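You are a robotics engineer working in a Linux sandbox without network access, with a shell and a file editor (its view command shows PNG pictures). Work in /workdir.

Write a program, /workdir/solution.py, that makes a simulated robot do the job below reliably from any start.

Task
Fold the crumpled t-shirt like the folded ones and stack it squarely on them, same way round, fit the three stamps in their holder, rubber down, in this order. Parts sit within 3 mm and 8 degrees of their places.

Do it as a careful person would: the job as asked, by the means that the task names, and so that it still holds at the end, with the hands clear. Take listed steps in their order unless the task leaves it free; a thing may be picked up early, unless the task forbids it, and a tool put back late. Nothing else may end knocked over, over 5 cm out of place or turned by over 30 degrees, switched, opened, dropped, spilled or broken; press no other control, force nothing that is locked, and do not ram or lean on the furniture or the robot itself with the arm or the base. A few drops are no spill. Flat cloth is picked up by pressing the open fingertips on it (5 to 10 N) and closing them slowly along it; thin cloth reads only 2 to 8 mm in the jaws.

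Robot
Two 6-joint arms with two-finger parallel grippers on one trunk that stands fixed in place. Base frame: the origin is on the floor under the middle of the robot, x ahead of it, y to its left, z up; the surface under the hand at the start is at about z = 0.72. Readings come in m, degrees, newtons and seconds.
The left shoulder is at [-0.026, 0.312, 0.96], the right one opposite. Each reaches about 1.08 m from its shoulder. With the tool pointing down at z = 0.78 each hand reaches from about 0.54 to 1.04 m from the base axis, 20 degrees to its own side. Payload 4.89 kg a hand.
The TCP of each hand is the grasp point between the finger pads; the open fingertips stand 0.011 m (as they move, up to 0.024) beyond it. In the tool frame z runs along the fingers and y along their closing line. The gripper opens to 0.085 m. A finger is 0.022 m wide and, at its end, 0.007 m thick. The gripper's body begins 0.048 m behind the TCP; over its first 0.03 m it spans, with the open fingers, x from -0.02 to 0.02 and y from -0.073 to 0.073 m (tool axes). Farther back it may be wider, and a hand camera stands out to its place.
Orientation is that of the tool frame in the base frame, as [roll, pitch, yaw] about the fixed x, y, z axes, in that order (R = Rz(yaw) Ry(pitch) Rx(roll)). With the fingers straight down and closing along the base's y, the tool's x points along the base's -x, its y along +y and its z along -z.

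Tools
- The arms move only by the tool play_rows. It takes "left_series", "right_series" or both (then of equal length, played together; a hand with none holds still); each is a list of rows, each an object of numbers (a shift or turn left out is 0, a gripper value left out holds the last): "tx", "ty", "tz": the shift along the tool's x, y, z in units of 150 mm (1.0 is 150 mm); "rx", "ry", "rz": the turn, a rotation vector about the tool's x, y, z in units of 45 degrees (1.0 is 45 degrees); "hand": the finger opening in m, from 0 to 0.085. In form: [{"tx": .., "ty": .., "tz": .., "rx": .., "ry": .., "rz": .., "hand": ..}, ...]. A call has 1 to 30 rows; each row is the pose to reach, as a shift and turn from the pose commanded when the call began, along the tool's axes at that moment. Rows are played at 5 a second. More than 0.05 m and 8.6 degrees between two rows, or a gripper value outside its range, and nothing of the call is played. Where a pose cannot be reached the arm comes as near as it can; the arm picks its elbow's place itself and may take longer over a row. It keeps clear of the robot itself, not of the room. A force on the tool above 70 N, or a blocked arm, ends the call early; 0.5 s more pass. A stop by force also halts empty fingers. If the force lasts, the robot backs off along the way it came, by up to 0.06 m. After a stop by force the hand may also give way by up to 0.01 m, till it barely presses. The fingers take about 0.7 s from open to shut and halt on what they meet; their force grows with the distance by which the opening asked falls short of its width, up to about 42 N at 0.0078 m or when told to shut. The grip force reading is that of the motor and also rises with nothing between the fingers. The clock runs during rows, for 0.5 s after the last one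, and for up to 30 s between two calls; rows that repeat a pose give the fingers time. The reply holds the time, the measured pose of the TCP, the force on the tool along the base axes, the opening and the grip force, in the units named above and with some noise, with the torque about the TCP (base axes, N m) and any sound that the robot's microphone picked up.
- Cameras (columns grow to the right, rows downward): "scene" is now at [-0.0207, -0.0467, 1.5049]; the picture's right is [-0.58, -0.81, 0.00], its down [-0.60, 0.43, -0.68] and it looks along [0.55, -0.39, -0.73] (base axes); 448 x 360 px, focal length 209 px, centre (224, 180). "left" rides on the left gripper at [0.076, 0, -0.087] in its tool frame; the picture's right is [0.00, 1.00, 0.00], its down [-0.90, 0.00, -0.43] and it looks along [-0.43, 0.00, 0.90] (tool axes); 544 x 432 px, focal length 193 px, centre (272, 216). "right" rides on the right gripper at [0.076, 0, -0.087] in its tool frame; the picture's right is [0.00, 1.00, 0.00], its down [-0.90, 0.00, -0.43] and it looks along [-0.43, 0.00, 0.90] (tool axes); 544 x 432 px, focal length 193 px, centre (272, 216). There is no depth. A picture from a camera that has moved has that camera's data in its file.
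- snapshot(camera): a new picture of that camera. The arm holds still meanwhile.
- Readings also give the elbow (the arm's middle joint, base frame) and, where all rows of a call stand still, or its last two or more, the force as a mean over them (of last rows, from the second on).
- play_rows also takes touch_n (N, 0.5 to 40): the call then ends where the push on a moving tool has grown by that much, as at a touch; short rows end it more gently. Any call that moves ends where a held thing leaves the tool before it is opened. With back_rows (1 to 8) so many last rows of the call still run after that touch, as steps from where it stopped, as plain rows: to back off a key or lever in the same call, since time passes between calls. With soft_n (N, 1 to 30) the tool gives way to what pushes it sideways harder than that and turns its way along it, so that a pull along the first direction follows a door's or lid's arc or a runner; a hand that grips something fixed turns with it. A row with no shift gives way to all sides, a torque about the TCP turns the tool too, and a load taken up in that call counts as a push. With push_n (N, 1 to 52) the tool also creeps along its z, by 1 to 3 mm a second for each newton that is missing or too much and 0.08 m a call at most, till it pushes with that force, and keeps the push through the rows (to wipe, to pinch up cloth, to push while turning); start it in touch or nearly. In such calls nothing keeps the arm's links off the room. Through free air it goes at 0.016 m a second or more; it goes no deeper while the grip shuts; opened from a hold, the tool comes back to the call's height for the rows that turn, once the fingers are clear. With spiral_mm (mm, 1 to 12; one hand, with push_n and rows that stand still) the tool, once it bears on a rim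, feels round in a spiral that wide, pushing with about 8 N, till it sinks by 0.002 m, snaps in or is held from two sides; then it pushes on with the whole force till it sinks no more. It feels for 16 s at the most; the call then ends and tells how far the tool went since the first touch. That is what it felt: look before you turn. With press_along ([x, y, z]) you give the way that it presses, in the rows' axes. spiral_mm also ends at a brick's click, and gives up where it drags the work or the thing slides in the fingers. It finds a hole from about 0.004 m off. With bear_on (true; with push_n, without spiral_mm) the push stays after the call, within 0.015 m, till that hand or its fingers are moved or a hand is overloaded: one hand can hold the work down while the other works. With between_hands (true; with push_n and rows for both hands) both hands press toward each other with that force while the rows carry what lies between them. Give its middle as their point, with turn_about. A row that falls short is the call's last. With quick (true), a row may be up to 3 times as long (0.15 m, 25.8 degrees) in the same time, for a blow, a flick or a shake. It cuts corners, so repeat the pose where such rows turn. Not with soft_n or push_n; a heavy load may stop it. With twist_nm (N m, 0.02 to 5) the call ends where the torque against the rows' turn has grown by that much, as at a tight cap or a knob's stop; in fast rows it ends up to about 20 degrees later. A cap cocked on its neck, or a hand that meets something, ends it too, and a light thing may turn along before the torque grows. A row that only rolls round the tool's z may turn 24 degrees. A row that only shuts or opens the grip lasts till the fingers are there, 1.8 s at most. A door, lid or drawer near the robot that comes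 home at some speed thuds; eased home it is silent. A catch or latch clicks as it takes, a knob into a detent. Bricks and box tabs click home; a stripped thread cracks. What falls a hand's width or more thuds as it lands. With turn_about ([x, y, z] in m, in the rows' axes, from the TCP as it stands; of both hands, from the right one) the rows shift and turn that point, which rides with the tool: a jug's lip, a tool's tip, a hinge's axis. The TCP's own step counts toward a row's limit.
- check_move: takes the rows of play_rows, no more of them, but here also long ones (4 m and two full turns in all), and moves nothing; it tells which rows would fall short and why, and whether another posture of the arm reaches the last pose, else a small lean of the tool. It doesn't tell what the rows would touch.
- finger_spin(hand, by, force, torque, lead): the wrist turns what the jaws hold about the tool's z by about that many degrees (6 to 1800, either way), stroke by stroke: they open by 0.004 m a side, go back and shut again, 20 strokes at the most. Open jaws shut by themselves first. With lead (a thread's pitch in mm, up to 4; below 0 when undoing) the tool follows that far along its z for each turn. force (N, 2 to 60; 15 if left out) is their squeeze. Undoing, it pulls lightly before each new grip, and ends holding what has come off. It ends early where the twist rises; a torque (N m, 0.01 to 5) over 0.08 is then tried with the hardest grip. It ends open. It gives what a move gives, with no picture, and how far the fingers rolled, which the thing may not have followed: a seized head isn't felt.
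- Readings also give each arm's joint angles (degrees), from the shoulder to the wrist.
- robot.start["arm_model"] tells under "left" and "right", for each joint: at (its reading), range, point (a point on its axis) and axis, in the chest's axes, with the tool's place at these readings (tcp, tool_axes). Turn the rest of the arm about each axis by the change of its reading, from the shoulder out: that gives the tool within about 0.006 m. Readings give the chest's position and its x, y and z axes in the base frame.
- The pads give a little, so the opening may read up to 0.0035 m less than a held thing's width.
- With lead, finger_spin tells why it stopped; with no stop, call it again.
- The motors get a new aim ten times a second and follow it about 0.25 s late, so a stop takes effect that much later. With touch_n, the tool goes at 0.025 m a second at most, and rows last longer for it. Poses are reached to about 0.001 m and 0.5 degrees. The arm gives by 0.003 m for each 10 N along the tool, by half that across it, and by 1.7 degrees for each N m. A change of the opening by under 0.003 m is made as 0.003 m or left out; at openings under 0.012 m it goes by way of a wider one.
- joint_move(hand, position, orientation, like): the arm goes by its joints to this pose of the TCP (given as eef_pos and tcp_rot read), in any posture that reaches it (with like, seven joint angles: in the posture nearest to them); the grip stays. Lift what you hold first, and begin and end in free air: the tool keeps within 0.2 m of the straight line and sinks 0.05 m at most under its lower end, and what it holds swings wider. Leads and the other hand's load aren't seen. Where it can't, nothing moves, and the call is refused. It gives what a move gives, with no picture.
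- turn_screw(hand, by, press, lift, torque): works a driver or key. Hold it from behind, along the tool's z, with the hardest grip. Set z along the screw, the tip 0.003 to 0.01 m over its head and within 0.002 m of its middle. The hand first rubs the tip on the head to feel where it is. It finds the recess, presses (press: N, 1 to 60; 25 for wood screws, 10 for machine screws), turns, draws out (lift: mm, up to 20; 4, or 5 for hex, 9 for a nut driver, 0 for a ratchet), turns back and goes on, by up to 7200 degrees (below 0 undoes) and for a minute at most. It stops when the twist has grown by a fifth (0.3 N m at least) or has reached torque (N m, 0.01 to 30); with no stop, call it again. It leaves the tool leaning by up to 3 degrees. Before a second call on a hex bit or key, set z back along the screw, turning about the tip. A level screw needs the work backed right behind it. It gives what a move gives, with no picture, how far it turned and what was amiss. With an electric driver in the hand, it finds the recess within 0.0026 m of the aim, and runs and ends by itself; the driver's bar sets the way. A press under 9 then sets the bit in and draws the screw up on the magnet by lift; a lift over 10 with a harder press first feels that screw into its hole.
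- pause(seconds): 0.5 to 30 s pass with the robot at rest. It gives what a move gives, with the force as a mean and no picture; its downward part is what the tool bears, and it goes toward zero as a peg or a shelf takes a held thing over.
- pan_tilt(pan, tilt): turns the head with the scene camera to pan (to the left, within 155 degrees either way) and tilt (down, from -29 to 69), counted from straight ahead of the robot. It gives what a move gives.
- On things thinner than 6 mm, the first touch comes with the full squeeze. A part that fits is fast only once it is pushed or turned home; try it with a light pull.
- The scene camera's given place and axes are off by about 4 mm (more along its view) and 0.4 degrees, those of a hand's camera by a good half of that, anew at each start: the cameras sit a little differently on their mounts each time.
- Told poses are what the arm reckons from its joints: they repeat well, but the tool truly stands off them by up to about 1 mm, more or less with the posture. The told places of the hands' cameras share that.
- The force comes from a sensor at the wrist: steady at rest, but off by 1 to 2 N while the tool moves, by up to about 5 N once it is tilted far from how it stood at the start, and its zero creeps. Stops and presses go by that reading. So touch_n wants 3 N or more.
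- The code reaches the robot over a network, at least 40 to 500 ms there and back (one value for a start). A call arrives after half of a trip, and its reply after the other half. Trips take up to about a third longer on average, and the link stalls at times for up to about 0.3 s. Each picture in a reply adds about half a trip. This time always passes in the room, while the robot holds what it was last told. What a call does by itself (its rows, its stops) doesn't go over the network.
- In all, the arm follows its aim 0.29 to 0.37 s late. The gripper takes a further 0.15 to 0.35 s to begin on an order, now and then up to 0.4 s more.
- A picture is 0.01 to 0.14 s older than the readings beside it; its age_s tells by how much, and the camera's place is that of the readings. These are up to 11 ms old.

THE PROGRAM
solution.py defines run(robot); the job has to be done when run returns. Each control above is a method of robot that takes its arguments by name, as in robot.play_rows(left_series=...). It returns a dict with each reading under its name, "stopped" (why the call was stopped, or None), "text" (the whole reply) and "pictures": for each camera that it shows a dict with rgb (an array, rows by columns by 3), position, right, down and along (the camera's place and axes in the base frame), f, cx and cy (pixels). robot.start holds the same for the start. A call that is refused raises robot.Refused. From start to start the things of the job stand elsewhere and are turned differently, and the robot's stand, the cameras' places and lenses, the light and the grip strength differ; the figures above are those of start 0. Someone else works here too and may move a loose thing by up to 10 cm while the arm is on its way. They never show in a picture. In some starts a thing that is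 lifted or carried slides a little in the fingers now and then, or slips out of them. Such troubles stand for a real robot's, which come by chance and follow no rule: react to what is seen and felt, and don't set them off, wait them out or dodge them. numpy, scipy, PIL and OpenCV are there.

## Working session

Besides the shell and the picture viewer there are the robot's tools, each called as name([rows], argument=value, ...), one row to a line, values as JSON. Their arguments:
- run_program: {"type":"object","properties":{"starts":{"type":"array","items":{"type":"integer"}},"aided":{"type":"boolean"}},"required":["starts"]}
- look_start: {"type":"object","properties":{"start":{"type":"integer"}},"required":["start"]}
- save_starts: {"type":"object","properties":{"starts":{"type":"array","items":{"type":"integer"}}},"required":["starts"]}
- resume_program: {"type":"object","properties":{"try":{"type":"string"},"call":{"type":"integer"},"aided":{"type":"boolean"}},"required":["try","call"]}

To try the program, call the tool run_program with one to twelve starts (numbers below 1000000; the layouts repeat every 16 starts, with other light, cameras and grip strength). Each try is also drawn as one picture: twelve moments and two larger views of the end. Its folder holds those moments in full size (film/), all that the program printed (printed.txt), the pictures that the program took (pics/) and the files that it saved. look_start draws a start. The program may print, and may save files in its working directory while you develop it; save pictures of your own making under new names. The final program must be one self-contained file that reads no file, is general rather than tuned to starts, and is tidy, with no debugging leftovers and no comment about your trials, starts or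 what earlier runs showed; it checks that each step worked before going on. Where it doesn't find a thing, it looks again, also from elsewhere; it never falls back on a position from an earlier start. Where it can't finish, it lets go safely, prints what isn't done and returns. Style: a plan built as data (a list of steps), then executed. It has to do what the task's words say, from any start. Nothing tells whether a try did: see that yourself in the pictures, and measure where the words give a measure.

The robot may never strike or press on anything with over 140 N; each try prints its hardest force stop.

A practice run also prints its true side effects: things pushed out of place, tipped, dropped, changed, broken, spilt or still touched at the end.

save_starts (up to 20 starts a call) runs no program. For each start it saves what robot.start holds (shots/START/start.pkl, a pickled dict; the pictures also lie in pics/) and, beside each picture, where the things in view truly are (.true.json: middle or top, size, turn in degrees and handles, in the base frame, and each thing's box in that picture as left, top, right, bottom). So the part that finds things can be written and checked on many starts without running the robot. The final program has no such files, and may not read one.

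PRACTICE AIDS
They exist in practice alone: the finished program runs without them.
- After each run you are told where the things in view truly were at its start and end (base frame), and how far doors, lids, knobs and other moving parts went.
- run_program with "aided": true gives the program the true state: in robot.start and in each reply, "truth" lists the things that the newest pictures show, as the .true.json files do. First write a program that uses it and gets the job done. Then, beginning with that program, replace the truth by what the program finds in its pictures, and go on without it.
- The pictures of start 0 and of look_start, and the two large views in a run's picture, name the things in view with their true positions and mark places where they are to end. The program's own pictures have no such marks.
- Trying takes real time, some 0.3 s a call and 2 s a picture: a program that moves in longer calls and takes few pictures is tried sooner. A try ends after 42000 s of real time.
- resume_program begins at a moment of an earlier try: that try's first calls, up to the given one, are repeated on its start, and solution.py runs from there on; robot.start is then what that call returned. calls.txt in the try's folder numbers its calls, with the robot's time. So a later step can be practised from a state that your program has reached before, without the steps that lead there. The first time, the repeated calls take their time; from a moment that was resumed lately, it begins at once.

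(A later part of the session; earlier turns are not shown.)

```bash
cd /workdir; cat src/d_room.py src/f_worker.py src/g_find.py
```

```text
# ---------------------------------------------------------------- the room

ROOM_GRID = Grid((0.1, -1.3), (1.3, 1.3), 0.008)
TALL_Z = 1.0
PILE_Z = 0.762


class Room:
    """Where the tables are clear, where tall things stand and where shirts and the holder may lie."""

    def __init__(self, views):
        self.grid = grid = ROOM_GRID
        plain, seen = [view.plain() for view in views], sum(view.seen for view in views)

        def agreed(colour):
            return sum(colour(view) for view in views) >= np.maximum(1, 0.55 * seen)

        self.table = grid.opened(grid.grown(sum(plain) >= np.clip(seen, 1, 2), 0.021), 0.04)
        self.shirts = self.on_table(grid.closed(agreed(View.blue), 0.02), 0.01)
        self.holders = self.on_table(grid.closed(agreed(View.orange), 0.01), 0.004)
        shirts, holders = joined(self.shirts, grid), joined(self.holders, grid)
        bare = [mask & self.table | view.blue() & grid.grown(shirts, 0.05) for view, mask in zip(views, plain)]
        tall = self.tall(views, bare) & ~grid.grown(shirts | holders, 0.075)
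        self.tall_distance = -grid.depth(joined(blobs(grid, tall, 0.007), grid))
        self.litter = agreed(View.wooden) & ~grid.grown(shirts, 0.01)
        self.clear = self.vacant = self.clear_depth = None
        self.chance = np.random.default_rng(0)

    def on_table(self, mask, least_area):
        pieces = [ndimage.binary_fill_holes(piece) for piece in blobs(self.grid, mask, least_area)]
        return [piece for piece in pieces if self.table[self.grid.ring(piece, 0.03, 0.12)].mean() > 0.15]

    def tall(self, views, bare):
        """Places behind clear table over which no camera sees through to bare table."""
        grid, solid = self.grid, np.zeros_like(self.table)
        for z in np.arange(0.86, TALL_Z, 0.02):
            through = np.zeros_like(solid)
            for view, mask in zip(views, bare):
                eye = vec(*view.picture["position"])
                behind = eye[:2] + (grid.points - eye[:2]) * (eye[2] - TABLE_Z) / (eye[2] - z)
                through |= grid.read(grid.grown(mask, 0.015), behind) > 0.5
            solid |= ~through
        nearer = [grid.points - unit(grid.points) * step for step in np.arange(0.05, 0.4, 0.05)]
        return grid.opened(solid & ~self.table & (grid.read(self.table, nearer).max(0) > 0.5), 0.012)

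    def settle(self, pile, heap):
        """Counts the table under the crumpled shirt as clear, but not that round the pile and small things."""
        grid = self.grid
        table = self.table | grid.grown(heap, 0.07) & hull(self.table & grid.grown(heap, 0.2))
        self.clear = table & ~grid.grown(pile | self.litter, 0.015)
        self.vacant = grid.closed(table, 0.08) & ~grid.grown(pile | joined(self.holders, grid), 0.02)
        self.clear_depth = grid.depth(self.clear)

    def note(self, taken=(), put=()):
        """Notes the spots from which stamps are taken, and those where stamps are put."""
        for spot in taken:
            self.clear |= self.vacant & (norm(self.grid.points - spot) < 0.075)
        for spot in put:
            self.clear &= norm(self.grid.points - spot) > 0.04
        self.clear_depth = self.grid.depth(self.clear)

    def middle(self, piece):
        return self.grid.points[piece].mean(0)

    def tall_distance_at(self, points):
        return np.maximum(self.grid.read(self.tall_distance, points, 1.0), 0)

    def clearance(self, points):
        return self.grid.read(self.clear_depth, points, -1.0)

    def margins(self, shape, places):
        """How far a flat shape keeps within clear table at each place."""
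        middle = (np.min(shape, 0) + np.max(shape, 0)) / 2
        rings = [resampled(middle + (shape - middle) * size, 0.04)[0] for size in (1.0, 0.8, 0.6, 0.4, 0.15)]
        return self.clearance(placed(np.vstack(rings), places[:, None])).min(-1)

    def places(self, shape, count, angles=np.arange(-180, 180, 10.0)):
        """Places at which a flat shape lies on clear table, and its margin at each."""
        spots = self.grid.points[::2, ::2][self.clear_depth[::2, ::2] > 0.08]
        spots = spots[np.max([norm(spots - foot) for foot in ARM_FOOT.values()], 0) < 1.0]
        if not len(spots):
            raise Setback("no clear table is within reach")
        origins = spots[:, None] - turned((np.min(shape, 0) + np.max(shape, 0)) / 2, angles)
        places = np.dstack([origins, np.broadcast_to(angles, origins.shape[:2])]).reshape(-1, 3)
        margins, scatter = self.margins(shape, places), self.chance.uniform(0, 0.03, len(places))
        best = fitting(margins)
        best = best[np.argsort(-np.minimum(margins, 0.03)[best] - scatter[best])[:count]]
        return places[best], margins[best]


def fitting(margins):
    """The indices of the positive margins, or of the widest ones where there are hardly any such."""
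    return np.flatnonzero(margins > min(0.0, margins.max() - 0.012))


def varied(places, margins, count):
    """The indices of the places with the widest margins, with no more of one angle than is worth it."""
    order = np.argsort(-margins)
    ranks = np.tril(abs(places[order, 2][:, None] - places[order, 2]) < 5).sum(1)
    return order[np.argsort(0.15 * ranks / count - margins[order])[:count]]


# ---------------------------------------------------------------- looking and handling

CAMERA_BACK = 0.076
FULL_GAP = 0.016
PINCH_PUSH = 6
VANTAGES = [(0.40, 0.80, 1.28), (0.62, 0.72, 1.22), (0.62, 0.25, 1.25), (0.42, 0.22, 1.28),
            (0.30, 0.90, 1.25), (0.50, 0.50, 1.32), (0.75, 0.45, 1.15)]


class Worker(Arms):
    """The two arms, and what is known of the room and the things in it."""

    def __init__(self, robot):
        super().__init__(robot)
        self.vantages, self.overviews = itertools.cycle(VANTAGES), {"left": [], "right": [], "scene": []}
        self.room = self.pile = self.holder = self.flat_places = None
        self.shirt_near = self.shirt_angle = self.heart_end = self.cloth = None
        self.stamps_near, self.combed, self.uses = {}, set(), Counter()
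        self.way, self.leeway, self.setbacks = None, 0.015, 0

    def move(self, *legs):
        """Plays the legs; if they end early, the arms are given more room from then on."""
        reply = self.play(*legs)
        if cut_short(reply):
            self.leeway += 0.0 if "left the tool" in reply["text"] else 0.01
            raise Setback(f"a move ended early ({reply['stopped'] or 'out of reach'})")

    def travel(self, goals, gaps={}):
        """Takes hands through free air to these poses; a hand that has none is parked."""
        poses = route(self.room, {hand: self.pose(hand) for hand in HANDS}, {**PARKED, **goals}, self.leeway)
        self.move(*legs_of(poses, BRISK, 0, 1), *legs_of(poses, FAST, 1, -2, gaps), *legs_of(poses, BRISK, -2, -1, gaps))

    def view(self, hand, middle, z, half, cell):
        return View(self.snapshot(hand), Grid(middle - half, middle + half, cell), z, self.gap(hand))

    def look(self, middle, height, z=TABLE_Z, half=0.42, cell=0.002, turn=0):
        """A view of the place from the hand that gets over it best."""
        choices = []
        for hand, lean in itertools.product(HANDS, range(0, 60, 5)):
            outwards = unit(middle - ARM_FOOT[hand])
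            p = pose(middle, z, bearing(outwards) / 2 + turn, outwards * lean)
            p[:3] -= height * pointing(p)
            choices.append((min(both_margin(self.room, {hand: p}), 0.03) - 0.0003 * lean, hand, p))
        _, hand, p = max(choices, key=lambda choice: choice[0])
        self.travel({hand: p}, {hand: OPEN})
        return self.view(hand, middle, z, half, cell)

    def look_closely(self, middle, z, half, cell, yaw=90.0):
        """Two views from straight above and from opposite sides, so that the camera's errors cancel."""
        choices = []
        for hand, turn in itertools.product(HANDS, range(-75, 91, 15)):
            yaws = yaw + turn + vec(0, 180)
            poses = pose(middle + CAMERA_BACK * heading(yaws), z + 0.115, yaws)
            poses[:, 3] -= 360 * np.round(roll(hand, poses) / 360)
            choices.append((min(both_margin(self.room, {hand: poses}).min(), 0.03) - 0.0003 * abs(turn), hand, poses))
        _, hand, poses = max(choices, key=lambda choice: choice[0])
        for p in sorted(poses, key=lambda p: abs(p[3] - self.pose(hand)[3])):
            self.travel({hand: p}, {hand: OPEN})
            yield self.view(hand, middle, z, half, cell)

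    def pinch(self, way, span=0.04):
        """Presses the open fingertips on the cloth's edge and closes them along it, the inner one resting."""
        todo = {hand: poses[0] for hand, poses in way.poses.items()}
        inwards = {hand: pose(closing_way(p), 0) for hand, p in todo.items()}
        for attempt in range(3):
            down = {hand: raised(p, 0.003 + fingertip(span) - fingertip(0)) + inwards[hand] * (0.008 * attempt - span / 2)
                    for hand, p in todo.items()}
            if attempt == 0:
                over = [{hand: within_reach(hand, raised(p, by)) for hand, p in down.items()} for by in (0.05, 0.035, 0.02)]
                self.travel(max(over, key=lambda poses: min(both_margin(self.room, poses), 0)), dict.fromkeys(todo, span))
                self.move(Leg(down, 0.1))
                self.check_cloth_unmoved(next(iter(todo)))
                self.way, self.cloth, self.heart_end = way, None, None
            else:
                self.move(grip_leg(todo, span), Leg({hand: raised(p, 0.02) for hand, p in down.items()}, GENTLE),
                          Leg(down, 0.1))
            rest = {hand: self.aim(hand) for hand in todo}
            closing = [Leg({hand: p + inwards[hand] * span / 2 * share for hand, p in rest.items()}, span / 1.1,
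                           dict.fromkeys(todo, span * (1 - share))) for share in (1 / 3, 2 / 3, 1)]
            self.play(*[grip_leg(todo, span)] * 3, *closing, grip_leg(todo, 0.0), push_n=PINCH_PUSH)
            if max(map(self.gap, todo)) > FULL_GAP:
                self.move(grip_leg(todo, 0.0))
            if max(map(self.gap, todo)) > FULL_GAP:
                raise Setback("the fingers met something hard")
            todo = {hand: p for hand, p in todo.items() if self.gap(hand) < EMPTY_GAP}
            if not todo:
                return
        raise Setback("the fingers caught no cloth")

    def check_cloth_unmoved(self, hand):
        cloth, view = self.cloth, self.view(hand, self.pose(hand)[:2], self.cloth.view.z, 0.09, 0.003)
        depth, unprinted = (cloth.grid.read(cloth.grid.depth(mask), view.grid.points)
                            for mask in (cloth.mask, ~cloth.mask | cloth.view.blue()))
        gone = view.seen & (depth > 0.012) & (unprinted > 0.045) & (view.red_blue > -0.1)
        come = view.blue() & (depth < -0.03) & (from_pile(self, view.grid.points) > 0.04)
        if view.grid.area(gone | come) > 0.001 * (1 + 2 * self.setbacks):
            raise Setback("the shirt no longer lies as it was seen")

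    def carry(self, *legs):
        """Moves what the hands hold, and makes sure that they still do."""
        self.move(*legs)
        if not all(map(self.holds, self.way.poses)):
            raise Setback("it slipped out of the fingers")

    def release(self, by=0.026, sweep=0.0):
        """Opens the fingers, sweeps on to comb down what they held, and draws them back along themselves."""
        poses, self.way = self.way.poses, None
        for length in np.linspace(sweep, 0, 4):
            swept = {hand: self.aim(hand) + pose(length * unit(p[-1, :2] - p[-2, :2]), 0) for hand, p in poses.items()}
            if both_margin(self.room, swept) > ENOUGH:
                break
        back = {hand: p - np.append(0.04 * pointing(p), np.zeros(3)) for hand, p in swept.items()}
        exits, _ = eased(self.room, {hand: np.array([swept[hand], p, raised(p, 0.05)]) for hand, p in back.items()}, 12)
        back, up = ({hand: p[k] for hand, p in exits.items()} for k in (1, 2))
        self.move(Leg({}, gaps={hand: min(self.gap(hand) + by, OPEN) for hand in poses}), Leg(swept, 0.08),
                  Leg(back, 0.12), Leg(up if both_margin(self.room, up) > ENOUGH else back, BRISK))

    def let_go(self):
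        """Sets down whatever is still held: at the end of its way if that is near, else back where it lay."""
        self.cloth = None
        if not self.way:
            return
        poses = self.way.poses
        off = sum(norm(p[:, :3] - self.pose(hand)[:3]) for hand, p in poses.items()) / len(poses)
        if off[-1] > 0.04 and any(map(self.holds, poses)):
            self.shirt_near = np.mean([p[0, :2] for p in poses.values()], 0)
            with contextlib.suppress(Setback):
                self.play(*[Leg({hand: raised(p[i], 0.006) for hand, p in poses.items()}, GENTLE)
                            for i in range(off.argmin(), -1, -1)])
        with contextlib.suppress(Setback):
            self.release(0.02)


# ---------------------------------------------------------------- steps: looking round

def overviews(camera, pictures, balance):
    gap = OPEN if camera in HANDS else None
    return [View({**picture, "balance": balance}, ROOM_GRID, TABLE_Z, gap) for picture in pictures]


def survey(work):
    """Maps the tables from several places, and tells the pile from the crumpled shirt."""
    for x, y, z in itertools.islice(work.vantages, 4):
        work.travel({hand: pose((x, y * SIDE[hand]), z) for hand in HANDS}, dict.fromkeys(HANDS, OPEN))
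        for hand in HANDS:
            work.overviews[hand].append(work.snapshot(hand))
        if not work.overviews["scene"]:
            work.call("pan_tilt", pan=0, tilt=55)
            work.overviews["scene"].append(work.snapshot("scene"))
    views = []
    for camera, pictures in work.overviews.items():
        work.balances[camera] = colour_balance(overviews(camera, pictures, 0))
        views += overviews(camera, pictures, work.balances[camera])
    work.room = room = Room(views)
    if len(room.shirts) < 2:
        raise Setback("the pile and the crumpled shirt are not both in view")
    for pile in room.shirts[:4]:
        with contextlib.suppress(Setback):
            work.pile = find_pile(work, room.middle(pile))
            heap = next(piece for piece in room.shirts if piece is not pile)
            work.shirt_near = room.middle(heap)
            room.settle(pile, heap)
            work.flat_places = places_to_fold(room, work.pile)
            return
    raise Setback("none of the shirts in view is folded")


def find_pile(work, near):
    """The place of the pile's top shirt."""
    for height in (0.33, 0.42):
        cloth = Cloth(work.look(near, height, PILE_Z - 0.004, 0.26, 0.0015))
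        fit, near = cloth.packet(), cloth.middle
        if cloth.whole:
            break
    if not fit or fit.share < 0.85 or not 0.031 < cloth.area < 0.045:
        raise Setback("the pile is not in view")
    return fit.place


def from_packet(place, points):
    """How far points lie outside the edges of a folded shirt at this place."""
    return np.max(abs(unplaced(points, place) - PACKET_MIDDLE) - vec(PACKET_LENGTH, PACKET_WIDTH) / 2, -1)


def from_pile(work, points):
    return from_packet(work.pile, points)


def find_shirt(work):
    """The shirt as it lies on the table now, or None if it shows nowhere beside the pile."""
    if work.cloth:
        return work.cloth
    elsewhere = [vec(0.55, y) for y in (0.0, 0.5, -0.5, 0.95, -0.95)]
    for near in [work.shirt_near] + sorted(elsewhere, key=lambda spot: norm(spot - work.shirt_near)):
        with contextlib.suppress(Setback):
            for height, turn in ((0.53, 0), (0.53, 0), (0.6, 70)):
                view = work.look(near, height, TABLE_Z + 0.008, turn=turn)
                points = view.grid.points
                work.cloth = Cloth(view, (from_pile(work, points) < 0.035) | (work.room.clearance(points) < -0.12))
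                work.shirt_near = near = work.cloth.middle
                if work.cloth.whole and norm(near - points.mean((0, 1))) < 0.15:
                    break
        if work.cloth:
            return work.cloth


def find_holder(work):
    """Measures the holder's place and tells which way round it stands."""
    room = work.room
    round_pile = placed(PACKET_MIDDLE + 0.25 * heading(np.arange(0, 360, 90)), work.pile)
    for near in [room.middle(piece) for piece in room.holders[:3]] + list(round_pile):
        with contextlib.suppress(Setback):
            rough = holder_in(work.look(near, 0.28, RIM_Z, 0.25), near)
            views = work.look_closely(rough[:2], RIM_Z, 0.14, 0.0007, rough[2])
            work.holder = agreed_place([pockets_matched(view, holder_in(view, rough[:2])) for view in views], 360)
            return
    raise Setback("the holder is not in view")


def agreed_place(places, symmetry):
    first, second = places
    turn = wrap(second[2] - first[2], symmetry)
    if norm(second[:2] - first[:2]) > 0.014 or abs(turn) > 10:
        raise Setback("two views disagree")
    return vec(*(first[:2] + second[:2]) / 2, first[2] + turn / 2)


def find_stamp(work, stamp):
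    """The stamp's place, and the close views of it."""
    offsets = [vec(-0.05, 0)] + [radius * heading(angle) for radius in (0.17, 0.33) for angle in range(210, -150, -60)]
    for spot in [*work.stamps_near.get(stamp.name, ()), *placed(offsets, (*work.holder[:2], work.pile[2]))]:
        with contextlib.suppress(Setback):
            overview = work.look(spot, 0.25, TABLE_Z + STAMP_HEIGHT, 0.33, 0.0012)
            seen = {each.name: marks for each in STAMPS if (marks := marks_in(overview, each))}
            work.stamps_near.update(seen)
            for mark in sorted(seen.get(stamp.name, ()), key=lambda mark: norm(mark - spot))[:2]:
                with contextlib.suppress(Setback):
                    views = list(work.look_closely(mark, TABLE_Z + STAMP_HEIGHT, 0.085, 0.0005))
                    return agreed_place([stamp_in(view, stamp, mark) for view in views], stamp.symmetry), views
    raise Setback(f"the {stamp.name} stamp is not in view")
```

```bash
cd /workdir; cat src/i_fold.py; cat dev/e21.py dev/e22.py
```

```text
# ---------------------------------------------------------------- steps: folding and stacking

FOLDING_ROOM = mirrored([(0.015, 0.07), (-0.1, 0.22), (-0.19, 0.195), (-0.2, 0.155), (-0.435, 0.15), (-0.45, 0.08)])
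SleeveHold = namedtuple("SleeveHold", "down depth worth")
SLEEVE_HOLDS = (SleeveHold(0.0, PINCH_DEPTH, 0.03), SleeveHold(0.04, PINCH_DEPTH, 0.018), SleeveHold(0.015, 0.065, 0.015))
CROSS_FOLD_X = -0.216
CrossHold = namedtuple("CrossHold", "offsets lean worth")
CROSS_HOLDS = (CrossHold((0.068, -0.068), 0, AMPLE), CrossHold((0.076, -0.076), 0, 0.02),
               CrossHold((0.068, -0.068), 15, 0.015), CrossHold((0.068, -0.068), -15, 0.015))
ONE_HANDED = CrossHold((0,), 0, HARDLY)
CROSS_DEPTH, CROSS_SPAN, CROSS_ARC = 0.04, 0.05, 0.35
CARRY_Y, HANGING_LENGTH, LAY_X, TWIST_LEVER = 0.078, 0.187, -0.192, 0.018
LAY_CHOICES = ((0.02, 0), (0.02, 0.006), (0.02, 0.012), (0.01, 0.012), (0, 0.012), (0, 0.018), (-0.02, 0.018))
PAT_SPOTS = np.array([(-0.18, 0), (-0.125, 0), (-0.07, 0)])


def fold_track(start, end, rest, lean=30, arc=0.4):
    """From a pinch in an arc over to the end, the fingers leaning back onto the fold."""
    over, t = end - start[:2], np.linspace(0.25, 1, 4)
    turn = 2 * wrap(bearing(over) - bearing(start[4:]))
    heights = 0.004 + (rest - 0.004) * t + arc * norm(over) * np.sin(np.pi * t)
    return np.vstack([start, pose(start[:2] + np.outer(1 - np.cos(np.pi * t), over / 2), TABLE_Z + heights,
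                                  start[3] + turn * t, np.outer(-lean * t, unit(over)))])


def side_tracks(outline, side, hold=SLEEVE_HOLDS[0]):
    """Tracks that fold in the sleeve and the hem's corner where these stand out on this side, the longer first."""
    x, y = outline[:, 0], side * outline[:, 1]
    line = np.interp(x, *np.transpose(FOLDED_SIDE[:-3:-1]))
    tracks = []
    for beyond in sorted((np.where(zone, y - line, -1) for zone in (x > -0.25, x < -0.34)), key=np.max, reverse=True):
        if beyond.max() > 0.019:
            edge_x, (down, depth, _) = x[beyond > beyond.max() - 0.02].mean(), hold
            if edge_x < -0.25:
                edge_x, (down, depth, _) = max(x[np.argmax(beyond - 0.3 * x)], -0.403), SLEEVE_HOLDS[0]
            i = np.argmax(beyond - 10 * abs(x - edge_x + down) - (beyond < beyond.max() - 0.035))
            start = pinch_pose(outline[i], vec(0, -side), min(depth, 0.005 + beyond[i] / 2))
            end_y = min(2 * line[i] - side * start[1] + 0.004, side * start[1] - 0.03)
            tracks.append(fold_track(start, vec(min(x[i], -0.1), side * end_y), 0.018))
    return tracks


def end_edge(outline, y, end):
    """The point of an outline's collar end (1) or hem end (-1) that lies so far from its middle line."""
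    return outline[np.argmin(abs(outline[:, 1] - y) + (end * outline[:, 0] < (end * outline[:, 0]).max() - 0.06))]


def cross_tracks(outline, hold):
    """Tracks that fold the hem end over the collar end."""
    tracks = []
    for y in hold.offsets:
        start = pinch_pose(end_edge(outline, y, -1), vec(1, 0), CROSS_DEPTH)
        end = vec(2 * CROSS_FOLD_X - start[0] - 0.004, 1.04 * start[1] + 0.004)
        tracks.append(fold_track(start, end, 0.021, 15, CROSS_ARC))
        tracks[-1][1:, 5] += hold.lean * vec(0.5, 1, 1, 1) - 6 * np.sign(y)
    return tracks


def lifting_tracks(outline):
    """Tracks that lift the folded shirt by the two corners of its fold."""
    starts = [pinch_pose(end_edge(outline, y, -1), vec(1, 0)) for y in (CARRY_Y, -CARRY_Y)]
    return [[start, pose(start[:2] + (0.1, 0), PILE_Z + HANGING_LENGTH + 0.04, start[3])] for start in starts]


def stacking_tracks(drag, aside):
    """Tracks, in the pile's frame, that lay the hanging shirt down from the collar to the fold, the other side up."""
    return [lay_track(vec(LAY_X, y + aside), 90, vec(-1, 0), HANGING_LENGTH, 20, 0.022, drag, PILE_Z)
            for y in (-CARRY_Y, CARRY_Y)]


def folding_margins(room, places, outline):
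    """The margins for all folds at each place; one hand will do for the sides, but two are better."""
    def margins(*tracks, most=AMPLE):
        return np.minimum(margins_of(room, tracks_at(tracks, places)), most)

    found = [np.max([margins(*cross_tracks(STRIP[0], hold), most=hold.worth) for hold in CROSS_HOLDS], 0)]
    for side in (1, -1):
        if tracks := side_tracks(outline, side):
            first = np.max([margins(side_tracks(outline, side, hold)[0], most=hold.worth) for hold in SLEEVE_HOLDS], 0)
            found.append(np.maximum(margins(*tracks), np.min([first, *map(margins, tracks[1:])], 0)))
    return np.min(found, 0)


def places_to_fold(room, pile):
    """The best places for the flat shirt, and their margins; the best of a first choice are tried a little displaced."""
    def laying(places):
        turning = 0.001 * (100 - abs(wrap(places[:, 2] + 180 - pile[2])))
        arms = margins_of(room, tracks_at(flat_tracks(HEM_HOLD, True), places))
        return soft_least(room.margins(FOLDING_ROOM, places) + 0.012, turning, arms)

    def all_steps(places):
        lifting = margins_of(room, tracks_at(lifting_tracks(DOUBLED[0]), places))
        return soft_least(laying(places), folding_margins(room, places, FLAT[0]) - 0.005, lifting)

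    places, _ = room.places(FOLDING_ROOM, 2000, pile[2] + np.arange(80, 281, 10))
    places = places[varied(places, laying(places), 330)]
    fitness = all_steps(places)
    for _ in range(2):
        near = places[varied(places, fitness, 12)].repeat(8, 0) + room.chance.normal(0, (0.012, 0.016, 3), (96, 3))
        places, fitness = np.vstack([places, near]), np.append(fitness, all_steps(near))
    good = fitting(fitness + 0.005)
    good = good[varied(places[good], fitness[good], 100)]
    return places[good], fitness[good]


def shirt_as(work, shapes, anchor):
    """The shirt's place by the anchor, and its outline in its own frame; it has to have one of these shapes."""
    cloth = find_shirt(work)
    fits = [cloth.find(shape, work.shirt_angle + np.arange(-20, 21, 5)) for shape in shapes] if cloth else []
    fit = max(fits, key=lambda fit: fit.share, default=None)
    if not fit or fit.share < 0.6:
        raise Spoilt("the shirt has lost its shape")
    place = Fit(cloth, anchor, fit.place).place
    work.shirt_angle = place[2]
    return place, unplaced(cloth.outline, place)


def first_with_room(work, place, choices):
    """The way along the first of these sets of tracks for which the arms have room, or else the roomiest."""
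    ways = []
    for tracks in choices:
        ways.append(best_way(work.room, tracks_at(tracks, place)))
        if ways[-1].margin > ENOUGH + 0.007 * work.setbacks:
            break
    return max(ways, key=lambda way: min(way.margin, 0) + 0.006 * len(way.poses) * (way.margin > BARELY))


def fold_over(work, way, span=0.04, sweep=0.0):
    if way.margin < HARDLY:
        raise Spoilt("the shirt lies out of reach")
    work.pinch(way, span)
    work.move(*legs_of(way.poses, GENTLE))
    work.release(sweep=sweep)


def fold_side(work, side):
    """Folds one side in, and again whatever of it still stands out."""
    for folds_left in range(4, -1, -1):
        place, outline = shirt_as(work, STAGES[side], FAR_SIDE[side])
        choices = [side_tracks(outline, side, hold) for hold in SLEEVE_HOLDS]
        if not choices[0]:
            return
        if folds_left:
            fold_over(work, first_with_room(work, place, (tracks[:count] for count in (2, 1) for tracks in choices)))
    raise Spoilt("a side of the shirt still stands out")


def fold_across(work):
    """Folds the hem end over the collar end; the print stays underneath."""
    if packet_on_table(work):
        return
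    place, outline = shirt_as(work, [STRIP], STRIP)
    way = first_with_room(work, place, (cross_tracks(outline, hold) for hold in CROSS_HOLDS))
    if way.margin < HARDLY + 0.008 * work.setbacks:
        way = first_with_room(work, place, [cross_tracks(outline, ONE_HANDED)])
    fold_over(work, way, CROSS_SPAN, 0.05)
    work.shirt_near = placed(PACKET_MIDDLE, place)
    if not packet_on_table(work):
        raise Spoilt("the folded shirt is not neat")


def neat(cloth, fit):
    return fit if fit and fit.share > 0.8 and 0.03 < cloth.area < 0.047 else None


def packet_on_table(work):
    """The fit of the shirt if it lies neatly folded on the table with its print down, else None."""
    cloth = find_shirt(work)
    return cloth and not cloth.print and neat(cloth, cloth.find(DOUBLED, work.shirt_angle + np.arange(-20, 21, 5)))


def with_twist_allowed_for(poses, pile):
    """A hand that leans sideways wrings its corner shorter; it is held lower, and stops sooner, by as much."""
    stations, sideways = np.arange(len(poses)) / BETWEEN, dot(poses[:, 4:], heading(poses[:, 3]))
    shorter = TWIST_LEVER * abs(np.sin(np.radians(sideways[2 * BETWEEN:].mean() - sideways[0, 0])))
    lower, sooner = np.interp(stations, (1, 2, 3, 5), (0, 1, 1, 0)), np.interp(stations, (3, 5), (0, 1))
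    return poses + shorter * pose(np.outer(sooner, heading(pile[2])), -lower)


def stacking_way(work, lift):
    """The way onto the pile; where room is tight, it keeps nearer to the robot's middle and is a little shorter."""
    ways, inwards = [], np.sign(unplaced(vec(0.5, 0), work.pile)[1])
    for drag, aside in LAY_CHOICES:
        poses = leaning_poses(work.room, chained(lift, tracks_at(stacking_tracks(drag, aside * inwards), work.pile)))
        poses, _ = eased(work.room, {hand: with_twist_allowed_for(p, work.pile) for hand, p in poses.items()}, 5)
        ways.append(Way(poses, margin_along(work.room, poses)))
        if ways[-1].margin > 0.005 * work.setbacks:
            break
    return max(ways, key=lambda way: way.margin)


def stack_shirt(work):
    """Lifts the folded shirt with both hands and lays it on the pile, print up."""
    cloth = find_shirt(work)
    if not cloth:
        return
    packet = packet_on_table(work)
    if not packet:
        raise Spoilt("the shirt has come unfolded")
    work.pile = find_pile(work, placed(PACKET_MIDDLE, work.pile))
    place = Fit(cloth, FOLD_END, packet.place).place
    way = stacking_way(work, tracks_at(lifting_tracks(unplaced(cloth.outline, place)), place))
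    if way.margin < HARDLY:
        raise Spoilt("the folded shirt lies out of reach")
    work.pinch(way, CROSS_SPAN)
    work.carry(*legs_of(way.poses, GENTLE, 0, 1), *legs_of(way.poses, 0.3, 1, 2))
    work.carry(*legs_of(way.poses, 0.15, 2))
    work.release(sweep=0.04)
    work.move(*legs_of({hand: p[4 * BETWEEN + 1::-1] for hand, p in way.poses.items()}, BRISK, 0, 3))


def stack_seen(work):
    return Cloth(work.look(placed(PACKET_MIDDLE, work.pile), 0.33, PILE_Z + 0.02, 0.3, 0.0015))


def stacked(work):
    """The shirt on the pile, and its place; it has to lie there folded, print up."""
    cloth = stack_seen(work)
    fit = neat(cloth, cloth.packet())
    if not fit or abs(wrap(fit.place[2] - work.pile[2])) > 20:
        raise Spoilt("the shirt has come unfolded on the pile")
    return cloth, fit.place


def square_up(work):
    """Where the collar lies off the pile's middle, draws a shoulder outwards; the cloth springs back a little."""
    for allowed in (0.016, 0.021):
        cloth, _ = stacked(work)
        aside = cloth.collar_aside(work.pile)
        outwards, outline = vec(0, -np.sign(aside)), unplaced(cloth.outline, work.pile)
        overhang = (outline[abs(outline[:, 0] + 0.06) < 0.02] @ outwards).max() - PACKET_WIDTH / 2
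        if abs(aside) < allowed or overhang > 0.008:
            return
        start = pinch_pose(vec(-0.065, aside) + 0.088 * outwards, -outwards, z=PILE_Z + 0.004)
        track = [start, raised(start, 0.014), start + pose((0.7 * abs(aside) + 0.007) * outwards, 0.016)]
        way = best_way(work.room, tracks_at([track], work.pile))
        if way.margin > BARELY:
            work.cloth = cloth
            work.pinch(way, CROSS_SPAN)
            work.move(*legs_of(way.poses, 0.06))
            work.release(sweep=0.035)


def pat_down(work):
    """Pats the shirt on the pile flat, first along its middle and then to both sides of it."""
    pats = list(itertools.product((0.03, 0.08), PAT_SPOTS))
    track = [pose(spot, PILE_Z + height + fingertip(gap) - fingertip(0))
             for gap, spot in pats for height in (0.072, 0.032, 0.012, 0.072)]
    way = best_way(work.room, tracks_at([track[-1], *track], work.pile))
    work.travel({hand: poses[0] for hand, poses in way.poses.items()})
    for i, (gap, _) in enumerate(pats):
        work.move(*(leg for k, speed in enumerate((GENTLE, 0.12, 0.05, GENTLE), 4 * i)
                    for leg in legs_of(way.poses, speed, k, k + 1, dict.fromkeys(way.poses, gap))))


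def check_stack(work):
    cloth, place = stacked(work)
    if from_pile(work, cloth.outline).max() > 0.025 or abs(wrap(place[2] - work.pile[2])) > 8:
        raise Spoilt("the shirt does not lie squarely on the pile")
    if from_packet(place, cloth.outline).max() > 0.018:
        raise Spoilt("a part of the shirt sticks out")

CAP=125; REDOS=1
def laid(work): seen(work,'laid',work.pile,PILE_Z)
def patted(work): seen(work,'pats',work.pile,PILE_Z); peek(work)
names=[s.name for s in PLAN]
PLAN.insert(names.index('check the stack'),Step('see2',patted,needs='stack the shirt on the pile',attempts=1))
PLAN.insert(names.index('square it up'),Step('see1',laid,needs='stack the shirt on the pile',attempts=1))
Cloth.collar_aside=traced(Cloth.collar_aside,lambda r,*a:'%.3f'%r)

# stamps only; the first go at each stamp is aimed beside its pocket
CAP=60
PLAN[:]=[s for s in PLAN if 'stamp' in s.name or s.name in ('survey the tables','measure the holder','take the hands clear')]
move0=move_stamp; MISSED=set(); RNG=np.random.default_rng()
def move_stamp(work,stamp,place,views,spot,floor):
    if floor==POCKET_Z and stamp.name not in MISSED:
        MISSED.add(stamp.name); off=turned(vec(RNG.choice([-1,1])*RNG.uniform(.011,.03),RNG.uniform(-.006,.006)),work.holder[2]); spot=spot+off; log('MISS',stamp.name,off)
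    log('TRUE',SPY.true.get(stamp.name+' stamp'),'to',spot,floor)
    return move0(work,stamp,place,views,spot,floor)
```

```bash
cd /workdir; cat src/e_ways.py
```

```text
# ---------------------------------------------------------------- finding room for the arms
# A track is a row of poses of the closed fingertips, and begins where they take hold. Choices of
# tracks come as an array (choice, track, pose, 6). A way gives each track a hand and its TCP poses.
# A margin is the distance by which something keeps within its limits.

PARKED = {hand: pose((0.02, 0.77 * SIDE[hand]), 1.2, 60 * SIDE[hand]) for hand in HANDS}
DODGES = np.vstack([lean * heading(np.arange(0, 360, 90)) for lean in (16, 32)])
PINCH_LEAN = 12
AMPLE, ENOUGH, BARELY, HARDLY = 0.06, -0.003, -0.008, -0.015
BERTH, TRAVEL_BERTH = 0.013, 0.04
RISES = ((0.93, ()), (1.07, ()), (0.93, HANDS[:1]), (0.93, HANDS[1:]), (0.93, HANDS), (1.23, ()))
BETWEEN = 4

Way = namedtuple("Way", "poses margin")


def tracks_at(tracks, places):
    """Tracks given in a thing's own frame, for each of its places."""
    tracks, places = np.asarray(tracks), np.reshape(places, (-1, 1, 1, 3))
    return pose(placed(tracks[..., :2], places), tracks[..., 2], tracks[..., 3] + places[..., 2],
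                turned(tracks[..., 4:], places[..., 2]))


def chained(*parts):
    """Tracks put together from their parts; a part with one choice goes with all choices of the others."""
    parts = [np.array(part, ndmin=4) for part in parts]
    count = max(len(part) for part in parts)
    return np.concatenate([np.broadcast_to(part, (count, *part.shape[1:])) for part in parts], 2)


def soft_least(*margins):
    margins = np.clip(np.broadcast_arrays(*margins, AMPLE), -1, 1)
    return -0.012 * np.log(np.exp(-margins / 0.012).sum(0))


def filled(hand, poses, pivots=None):
    """The poses with others in between, on arcs round the pivots or else round the arm's foot."""
    facing = 0.0 if pivots is None else 90 * SIDE[hand]
    pivots = np.broadcast_to(ARM_FOOT[hand] if pivots is None else pivots, poses[:, :2].shape)
    out = poses[:, :2] - pivots
    columns = [*pivots.T, norm(out), wrap(bearing(out) - facing) + facing, *poses[:, 2:].T]
    steps = np.arange((len(poses) - 1) * BETWEEN + 1) / BETWEEN
    x, y, radius, angle, *rest = (np.interp(steps, np.arange(len(poses)), column) for column in columns)
    return np.column_stack([np.stack([x, y], -1) + radius[:, None] * heading(angle), *rest])


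def arm_margin(room, hand, p, berth=BERTH):
    """The arm's margin to its limits, to the trunk and, beyond the berth, to tall things."""
    stretch, links = posture(hand, p).stretch, arm_links(hand, p)
    spare = STRETCH_LIMIT + 0.01 - stretch
    margins = [np.minimum(spare, 2 * spare), stretch - STRETCH_LEAST, 0.002 * (ROLL_LIMIT - abs(roll(hand, p))),
               clear_of_itself(links)]
    if room:
        spots = np.moveaxis(np.linspace(links[..., :7, 0, :], links[..., :7, 1, :], 7), 0, -3)
        gaps = np.hypot(room.tall_distance_at(spots[..., :2]), np.maximum(spots[..., 2] - TALL_Z, 0)) - LINK_RADII[:7]
        margins.append(gaps.min((-1, -2)) - berth)
    return np.min(margins, 0)


def both_margin(room, poses, berth=BERTH):
    poses = {**PARKED, **poses}
    apart = arms_apart(poses["left"], poses["right"])
    return np.minimum(apart, np.minimum(*(arm_margin(room, hand, poses[hand], berth) for hand in HANDS)))


def finely(poses):
    """The poses on the straight steps through each hand's row of poses."""
    return {hand: np.linspace(p[:-1], p[1:], 5, axis=1).reshape(-1, 6) for hand, p in poses.items()}


def closing_way(p):
    """The way in which the outer finger closes at a pinch; the fingers lean a little that way."""
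    line = heading(p[..., 3] + 90)
    return line * np.sign(np.round(dot(line, p[..., 4:]), 3))


def with_approach(poses):
    """The poses of a track, after that from which its pinch begins."""
    first = poses[..., :1, :]
    return np.concatenate([first + pose(-0.02 * closing_way(first), 0.02), poses], -2)


def margin_along(room, poses):
    return both_margin(room, finely({hand: with_approach(p) for hand, p in poses.items()})).min()


def hand_poses(room, hand, tracks, role, flip, dodge, pinch_too=vec(0)):
    """One hand's TCP poses for one track of each choice, and their margins; a dodge is added to its lean."""
    tips = tracks[:, role]
    poses = tips.copy()
    if dodge is not None:
        sideways = heading(tips[:, 0, 3])
        poses[:, 0, 4:] += sideways * np.clip(0.7 * dot(sideways, dodge), -PINCH_LEAN, PINCH_LEAN) * pinch_too[:, None]
        poses[:, 1:, 4:] += dodge
    for _ in range(2):
        poses[..., :3] = tips[..., :3] - fingertip(0) * pointing(poses)
        if dodge is not None:
            poses[:, 1:] = within_reach(hand, poses[:, 1:])
    poses[..., 3] += flip
    if tracks.shape[1] == 2:
        across = wrap(bearing(SIDE[hand] * (tips - tracks[:, 1 - role])) - 90)
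        poses[..., 3] = np.unwrap(poses[..., 3] - across, period=360) + across
        poses[..., 3] -= 360 * np.round(roll(hand, poses).mean(-1, keepdims=True) / 360)
    else:
        poses[..., 3] -= 360 * np.round(roll(hand, poses) / 360)
    awkward = 0.0004 * norm(poses[..., 4:] - tips[..., 4:]).max(-1) + 0.00003 * abs(roll(hand, poses)).max(-1)
    awkward += 0.0001 * abs(np.diff(poses[..., 3])).sum(-1)
    return poses, np.minimum(arm_margin(room, hand, with_approach(poses)).min(-1), AMPLE - awkward)


def dodging_poses(room, hand, tracks, role, flip, wanted):
    """The same, with the hand leaning out of the way where room is tight; at the pinch it leans sideways only."""
    poses, margins = hand_poses(room, hand, tracks, role, flip, vec(0, 0))
    tight = np.flatnonzero((-0.08 < margins) & (margins < wanted))
    at_pinch = arm_margin(room, hand, with_approach(poses[tight, :1])).min(-1) < wanted - 0.005
    outwards = tracks[tight, role, -1, :2] - tracks[tight, role - 1, -1, :2]
    for dodge in DODGES if len(tight) else ():
        leaning, gains = hand_poses(room, hand, tracks[tight], role, flip, dodge, at_pinch)
        if tracks.shape[1] == 2:
            gains = np.minimum(gains, norm(outwards) - 0.11 - 0.0042 * unit(outwards) @ dodge)
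        better = gains > margins[tight] + 0.005
        poses[tight[better]], margins[tight[better]] = leaning[better], np.minimum(gains[better], wanted + 0.004)
    return poses, margins


def ways_for(room, tracks, wanted, may_lean=True):
    """All choices of tracks, for each way of sharing them out to the hands and of turning these."""
    for order in itertools.permutations(HANDS, tracks.shape[1]):
        variants = [[dodging_poses(room, hand, tracks, role, flip, wanted) if may_lean else
                     hand_poses(room, hand, tracks, role, flip, None) for flip in (0, 180)]
                    for role, hand in enumerate(order)]
        for chosen in itertools.product(*variants):
            poses, margins = dict(zip(order, (p for p, _ in chosen))), [margin for _, margin in chosen]
            hopeful, apart = np.min(margins, 0) > -0.04, np.full(len(tracks), -0.2)
            both = {**PARKED, **{hand: p[hopeful] for hand, p in poses.items()}}
            apart[hopeful] = arms_apart(both["left"], both["right"]).min(-1)
            yield Way(poses, soft_least(*margins, apart))


def margins_of(room, tracks):
    """The best margin that each choice of tracks has."""
    return np.max([way.margin for way in ways_for(room, tracks, 0.022)], 0)


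def best_way(room, tracks, merits=AMPLE, may_lean=True):
    """The best way through one of the choices, filled in; merits are other margins of the choices."""
    ways = list(ways_for(room, np.asarray(tracks), 0.01, may_lean))
    scores = soft_least([way.margin for way in ways], merits)
    best = (-np.inf, None)
    for index in np.argsort(-scores, axis=None)[:25]:
        variant, choice = np.unravel_index(index, scores.shape)
        poses = {hand: p[choice] for hand, p in ways[variant].poses.items()}
        pivots = sum(poses.values())[:, :2] / 2 if len(poses) == 2 else None
        poses = {hand: filled(hand, p, pivots) for hand, p in poses.items()}
        if may_lean:
            poses = {hand: np.vstack([p[:1], within_reach(hand, p[1:])]) for hand, p in poses.items()}
        margin = margin_along(room, poses)
        best = max(best, (soft_least(margin, scores[variant, choice]), Way(poses, margin)), key=lambda pair: pair[0])
    way = best[1]
    if may_lean and -0.03 < way.margin < ENOUGH:
        poses = {hand: np.vstack([way.poses[hand][0], p[1:]]) for hand, p in eased(room, way.poses, 6)[0].items()}
        way = max(way, Way(poses, margin_along(room, poses)), key=lambda way: way.margin)
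    return way


def hand_clearance(hand, p):
    """How far a leaning hand keeps above the pile or, when it is lower than that, above its own fingertips."""
    lowest = (arm_links(hand, p)[..., :5, :, 2].min(-1) - LINK_RADII[:5]).min(-1)
    return lowest - np.minimum(p[..., 2] + fingertip(0) * pointing(p)[..., 2], PILE_Z + 0.02) + 0.01


def pivoted(p, turns):
    """The poses p turned about the fingertips: round the vertical, sideways and along the closing line."""
    change = pose((0, 0), 0, turns[..., 0], turned(turns[..., 1:], p[..., 3]))
    change[..., :3] = fingertip(0) * (pointing(p) - pointing(p + change))
    return p + change


def eased(room, poses, swing):
    """The hands' poses, pivoted as far as it takes to have room and no farther, and what these are worth."""
    chance, count, shape = np.random.default_rng(0), len(next(iter(poses.values()))), (50, 1, len(poses), 3)
    turns, limits = np.zeros(3), np.array([(10, PINCH_LEAN, 0)] + [(45, 80, 60)] * (count - 1))[:, None]
    for size in np.geomspace(swing, 1, 16):
        steps = size * chance.standard_normal(shape) * (chance.random(shape) < 0.4)
        tried = np.clip(turns + np.vstack([0 * steps[:1], steps]), -limits, limits)
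        both = {hand: pivoted(p, tried[..., k, :]) for k, (hand, p) in enumerate(poses.items())}
        margins = np.min([both_margin(room, both), *(hand_clearance(hand, p) for hand, p in both.items())], 0)
        worth = np.minimum(margins, 0.012) - 0.004 * np.sum((tried / np.maximum(limits, 1)) ** 2, (-1, -2))
        turns = tried[worth.argmax(0), np.arange(count)]
    return {hand: pivoted(p, turns[:, k]) for k, (hand, p) in enumerate(poses.items())}, worth.max(0)


def leaning_poses(room, tracks):
    """The best poses along two tracks, with hands that may lean far; the second step bows out round the shoulders."""
    ways = [eased(room, {hand: p[0] for hand, p in way.poses.items()}, 30) for way in ways_for(room, tracks, 0, False)]
    poses, _ = max(ways, key=lambda way: way[1].min() + way[1][0] + way[1][-1])
    pivots = sum(poses.values())[:, :2] / 2
    bow = 0.08 * np.sin(np.pi * np.clip(np.arange((len(pivots) - 1) * BETWEEN + 1) / BETWEEN - 1, 0, 1))
    return {hand: filled(hand, p, pivots) + np.outer(bow, pose((1, 0), 0)) for hand, p in poses.items()}


def above(hand, p, height, slant):
    """The pose p taken up to this height, on a slant towards the arm's foot."""
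    rise, inwards = max(0, height - p[2]), ARM_FOOT[hand] - p[:2]
    return within_reach(hand, p + pose(np.clip(norm(inwards) - 0.38, 0, slant * rise) * unit(inwards), rise))


def shortfall(room, poses, leeway):
    """By how much a route lacks the leeway; near its ends it need not have more room than these have."""
    poses = finely(poses)
    margins = both_margin(room, poses, TRAVEL_BERTH)
    wanted = [margins[end] + 0.2 * np.min([norm(p[:, :3] - p[end, :3]) + (norm(p[-1] - p[0]) < 1) for p in poses.values()], 0)
              for end in (0, -1)]
    return np.max(np.minimum(leeway, np.minimum(*wanted)) - margins)


def route(room, here, goals, leeway):
    """Rows of poses for both hands through free air: the plainest route that has room."""
    best = (np.inf, None)
    for plainest in range(3):
        for height, slanting in RISES if room else RISES[-1:]:
            up, over = ({hand: above(hand, p, height, 3 * (hand in slanting)) for hand, p in ends.items()}
                        for ends in (here, goals))
            detours = ([[]],
                       [[{**up, hand: over[hand]}] for hand in HANDS],
                       [[{**up, hand: PARKED[hand]}, {**over, hand: PARKED[hand]}] for hand in HANDS] + [[PARKED]])
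            for detour in detours[plainest]:
                stations = [here, up, *detour, over, goals]
                poses = {hand: filled(hand, np.array([station[hand] for station in stations])) for hand in HANDS}
                poses = {hand: np.vstack([within_reach(hand, p[:-1]), p[-1:]]) for hand, p in poses.items()}
                best = min(best, (shortfall(room, poses, leeway), poses), key=lambda pair: pair[0])
                if best[0] < 0.006:
                    return poses
    leaning = {hand: np.vstack([here[hand], p[1:-1], goals[hand]]) for hand, p in eased(room, best[1], 10)[0].items()}
    return leaning if shortfall(room, leaning, leeway) < best[0] else best[1]


def legs_of(poses, speed, first=0, last=-1, gaps={}):
    """The legs through filled poses, from one of the original poses to a later one."""
    stations = range(0, len(next(iter(poses.values()))), BETWEEN)
    return [Leg({hand: p[i + 1] for hand, p in poses.items()}, speed, gaps) for i in range(stations[first], stations[last])]
```

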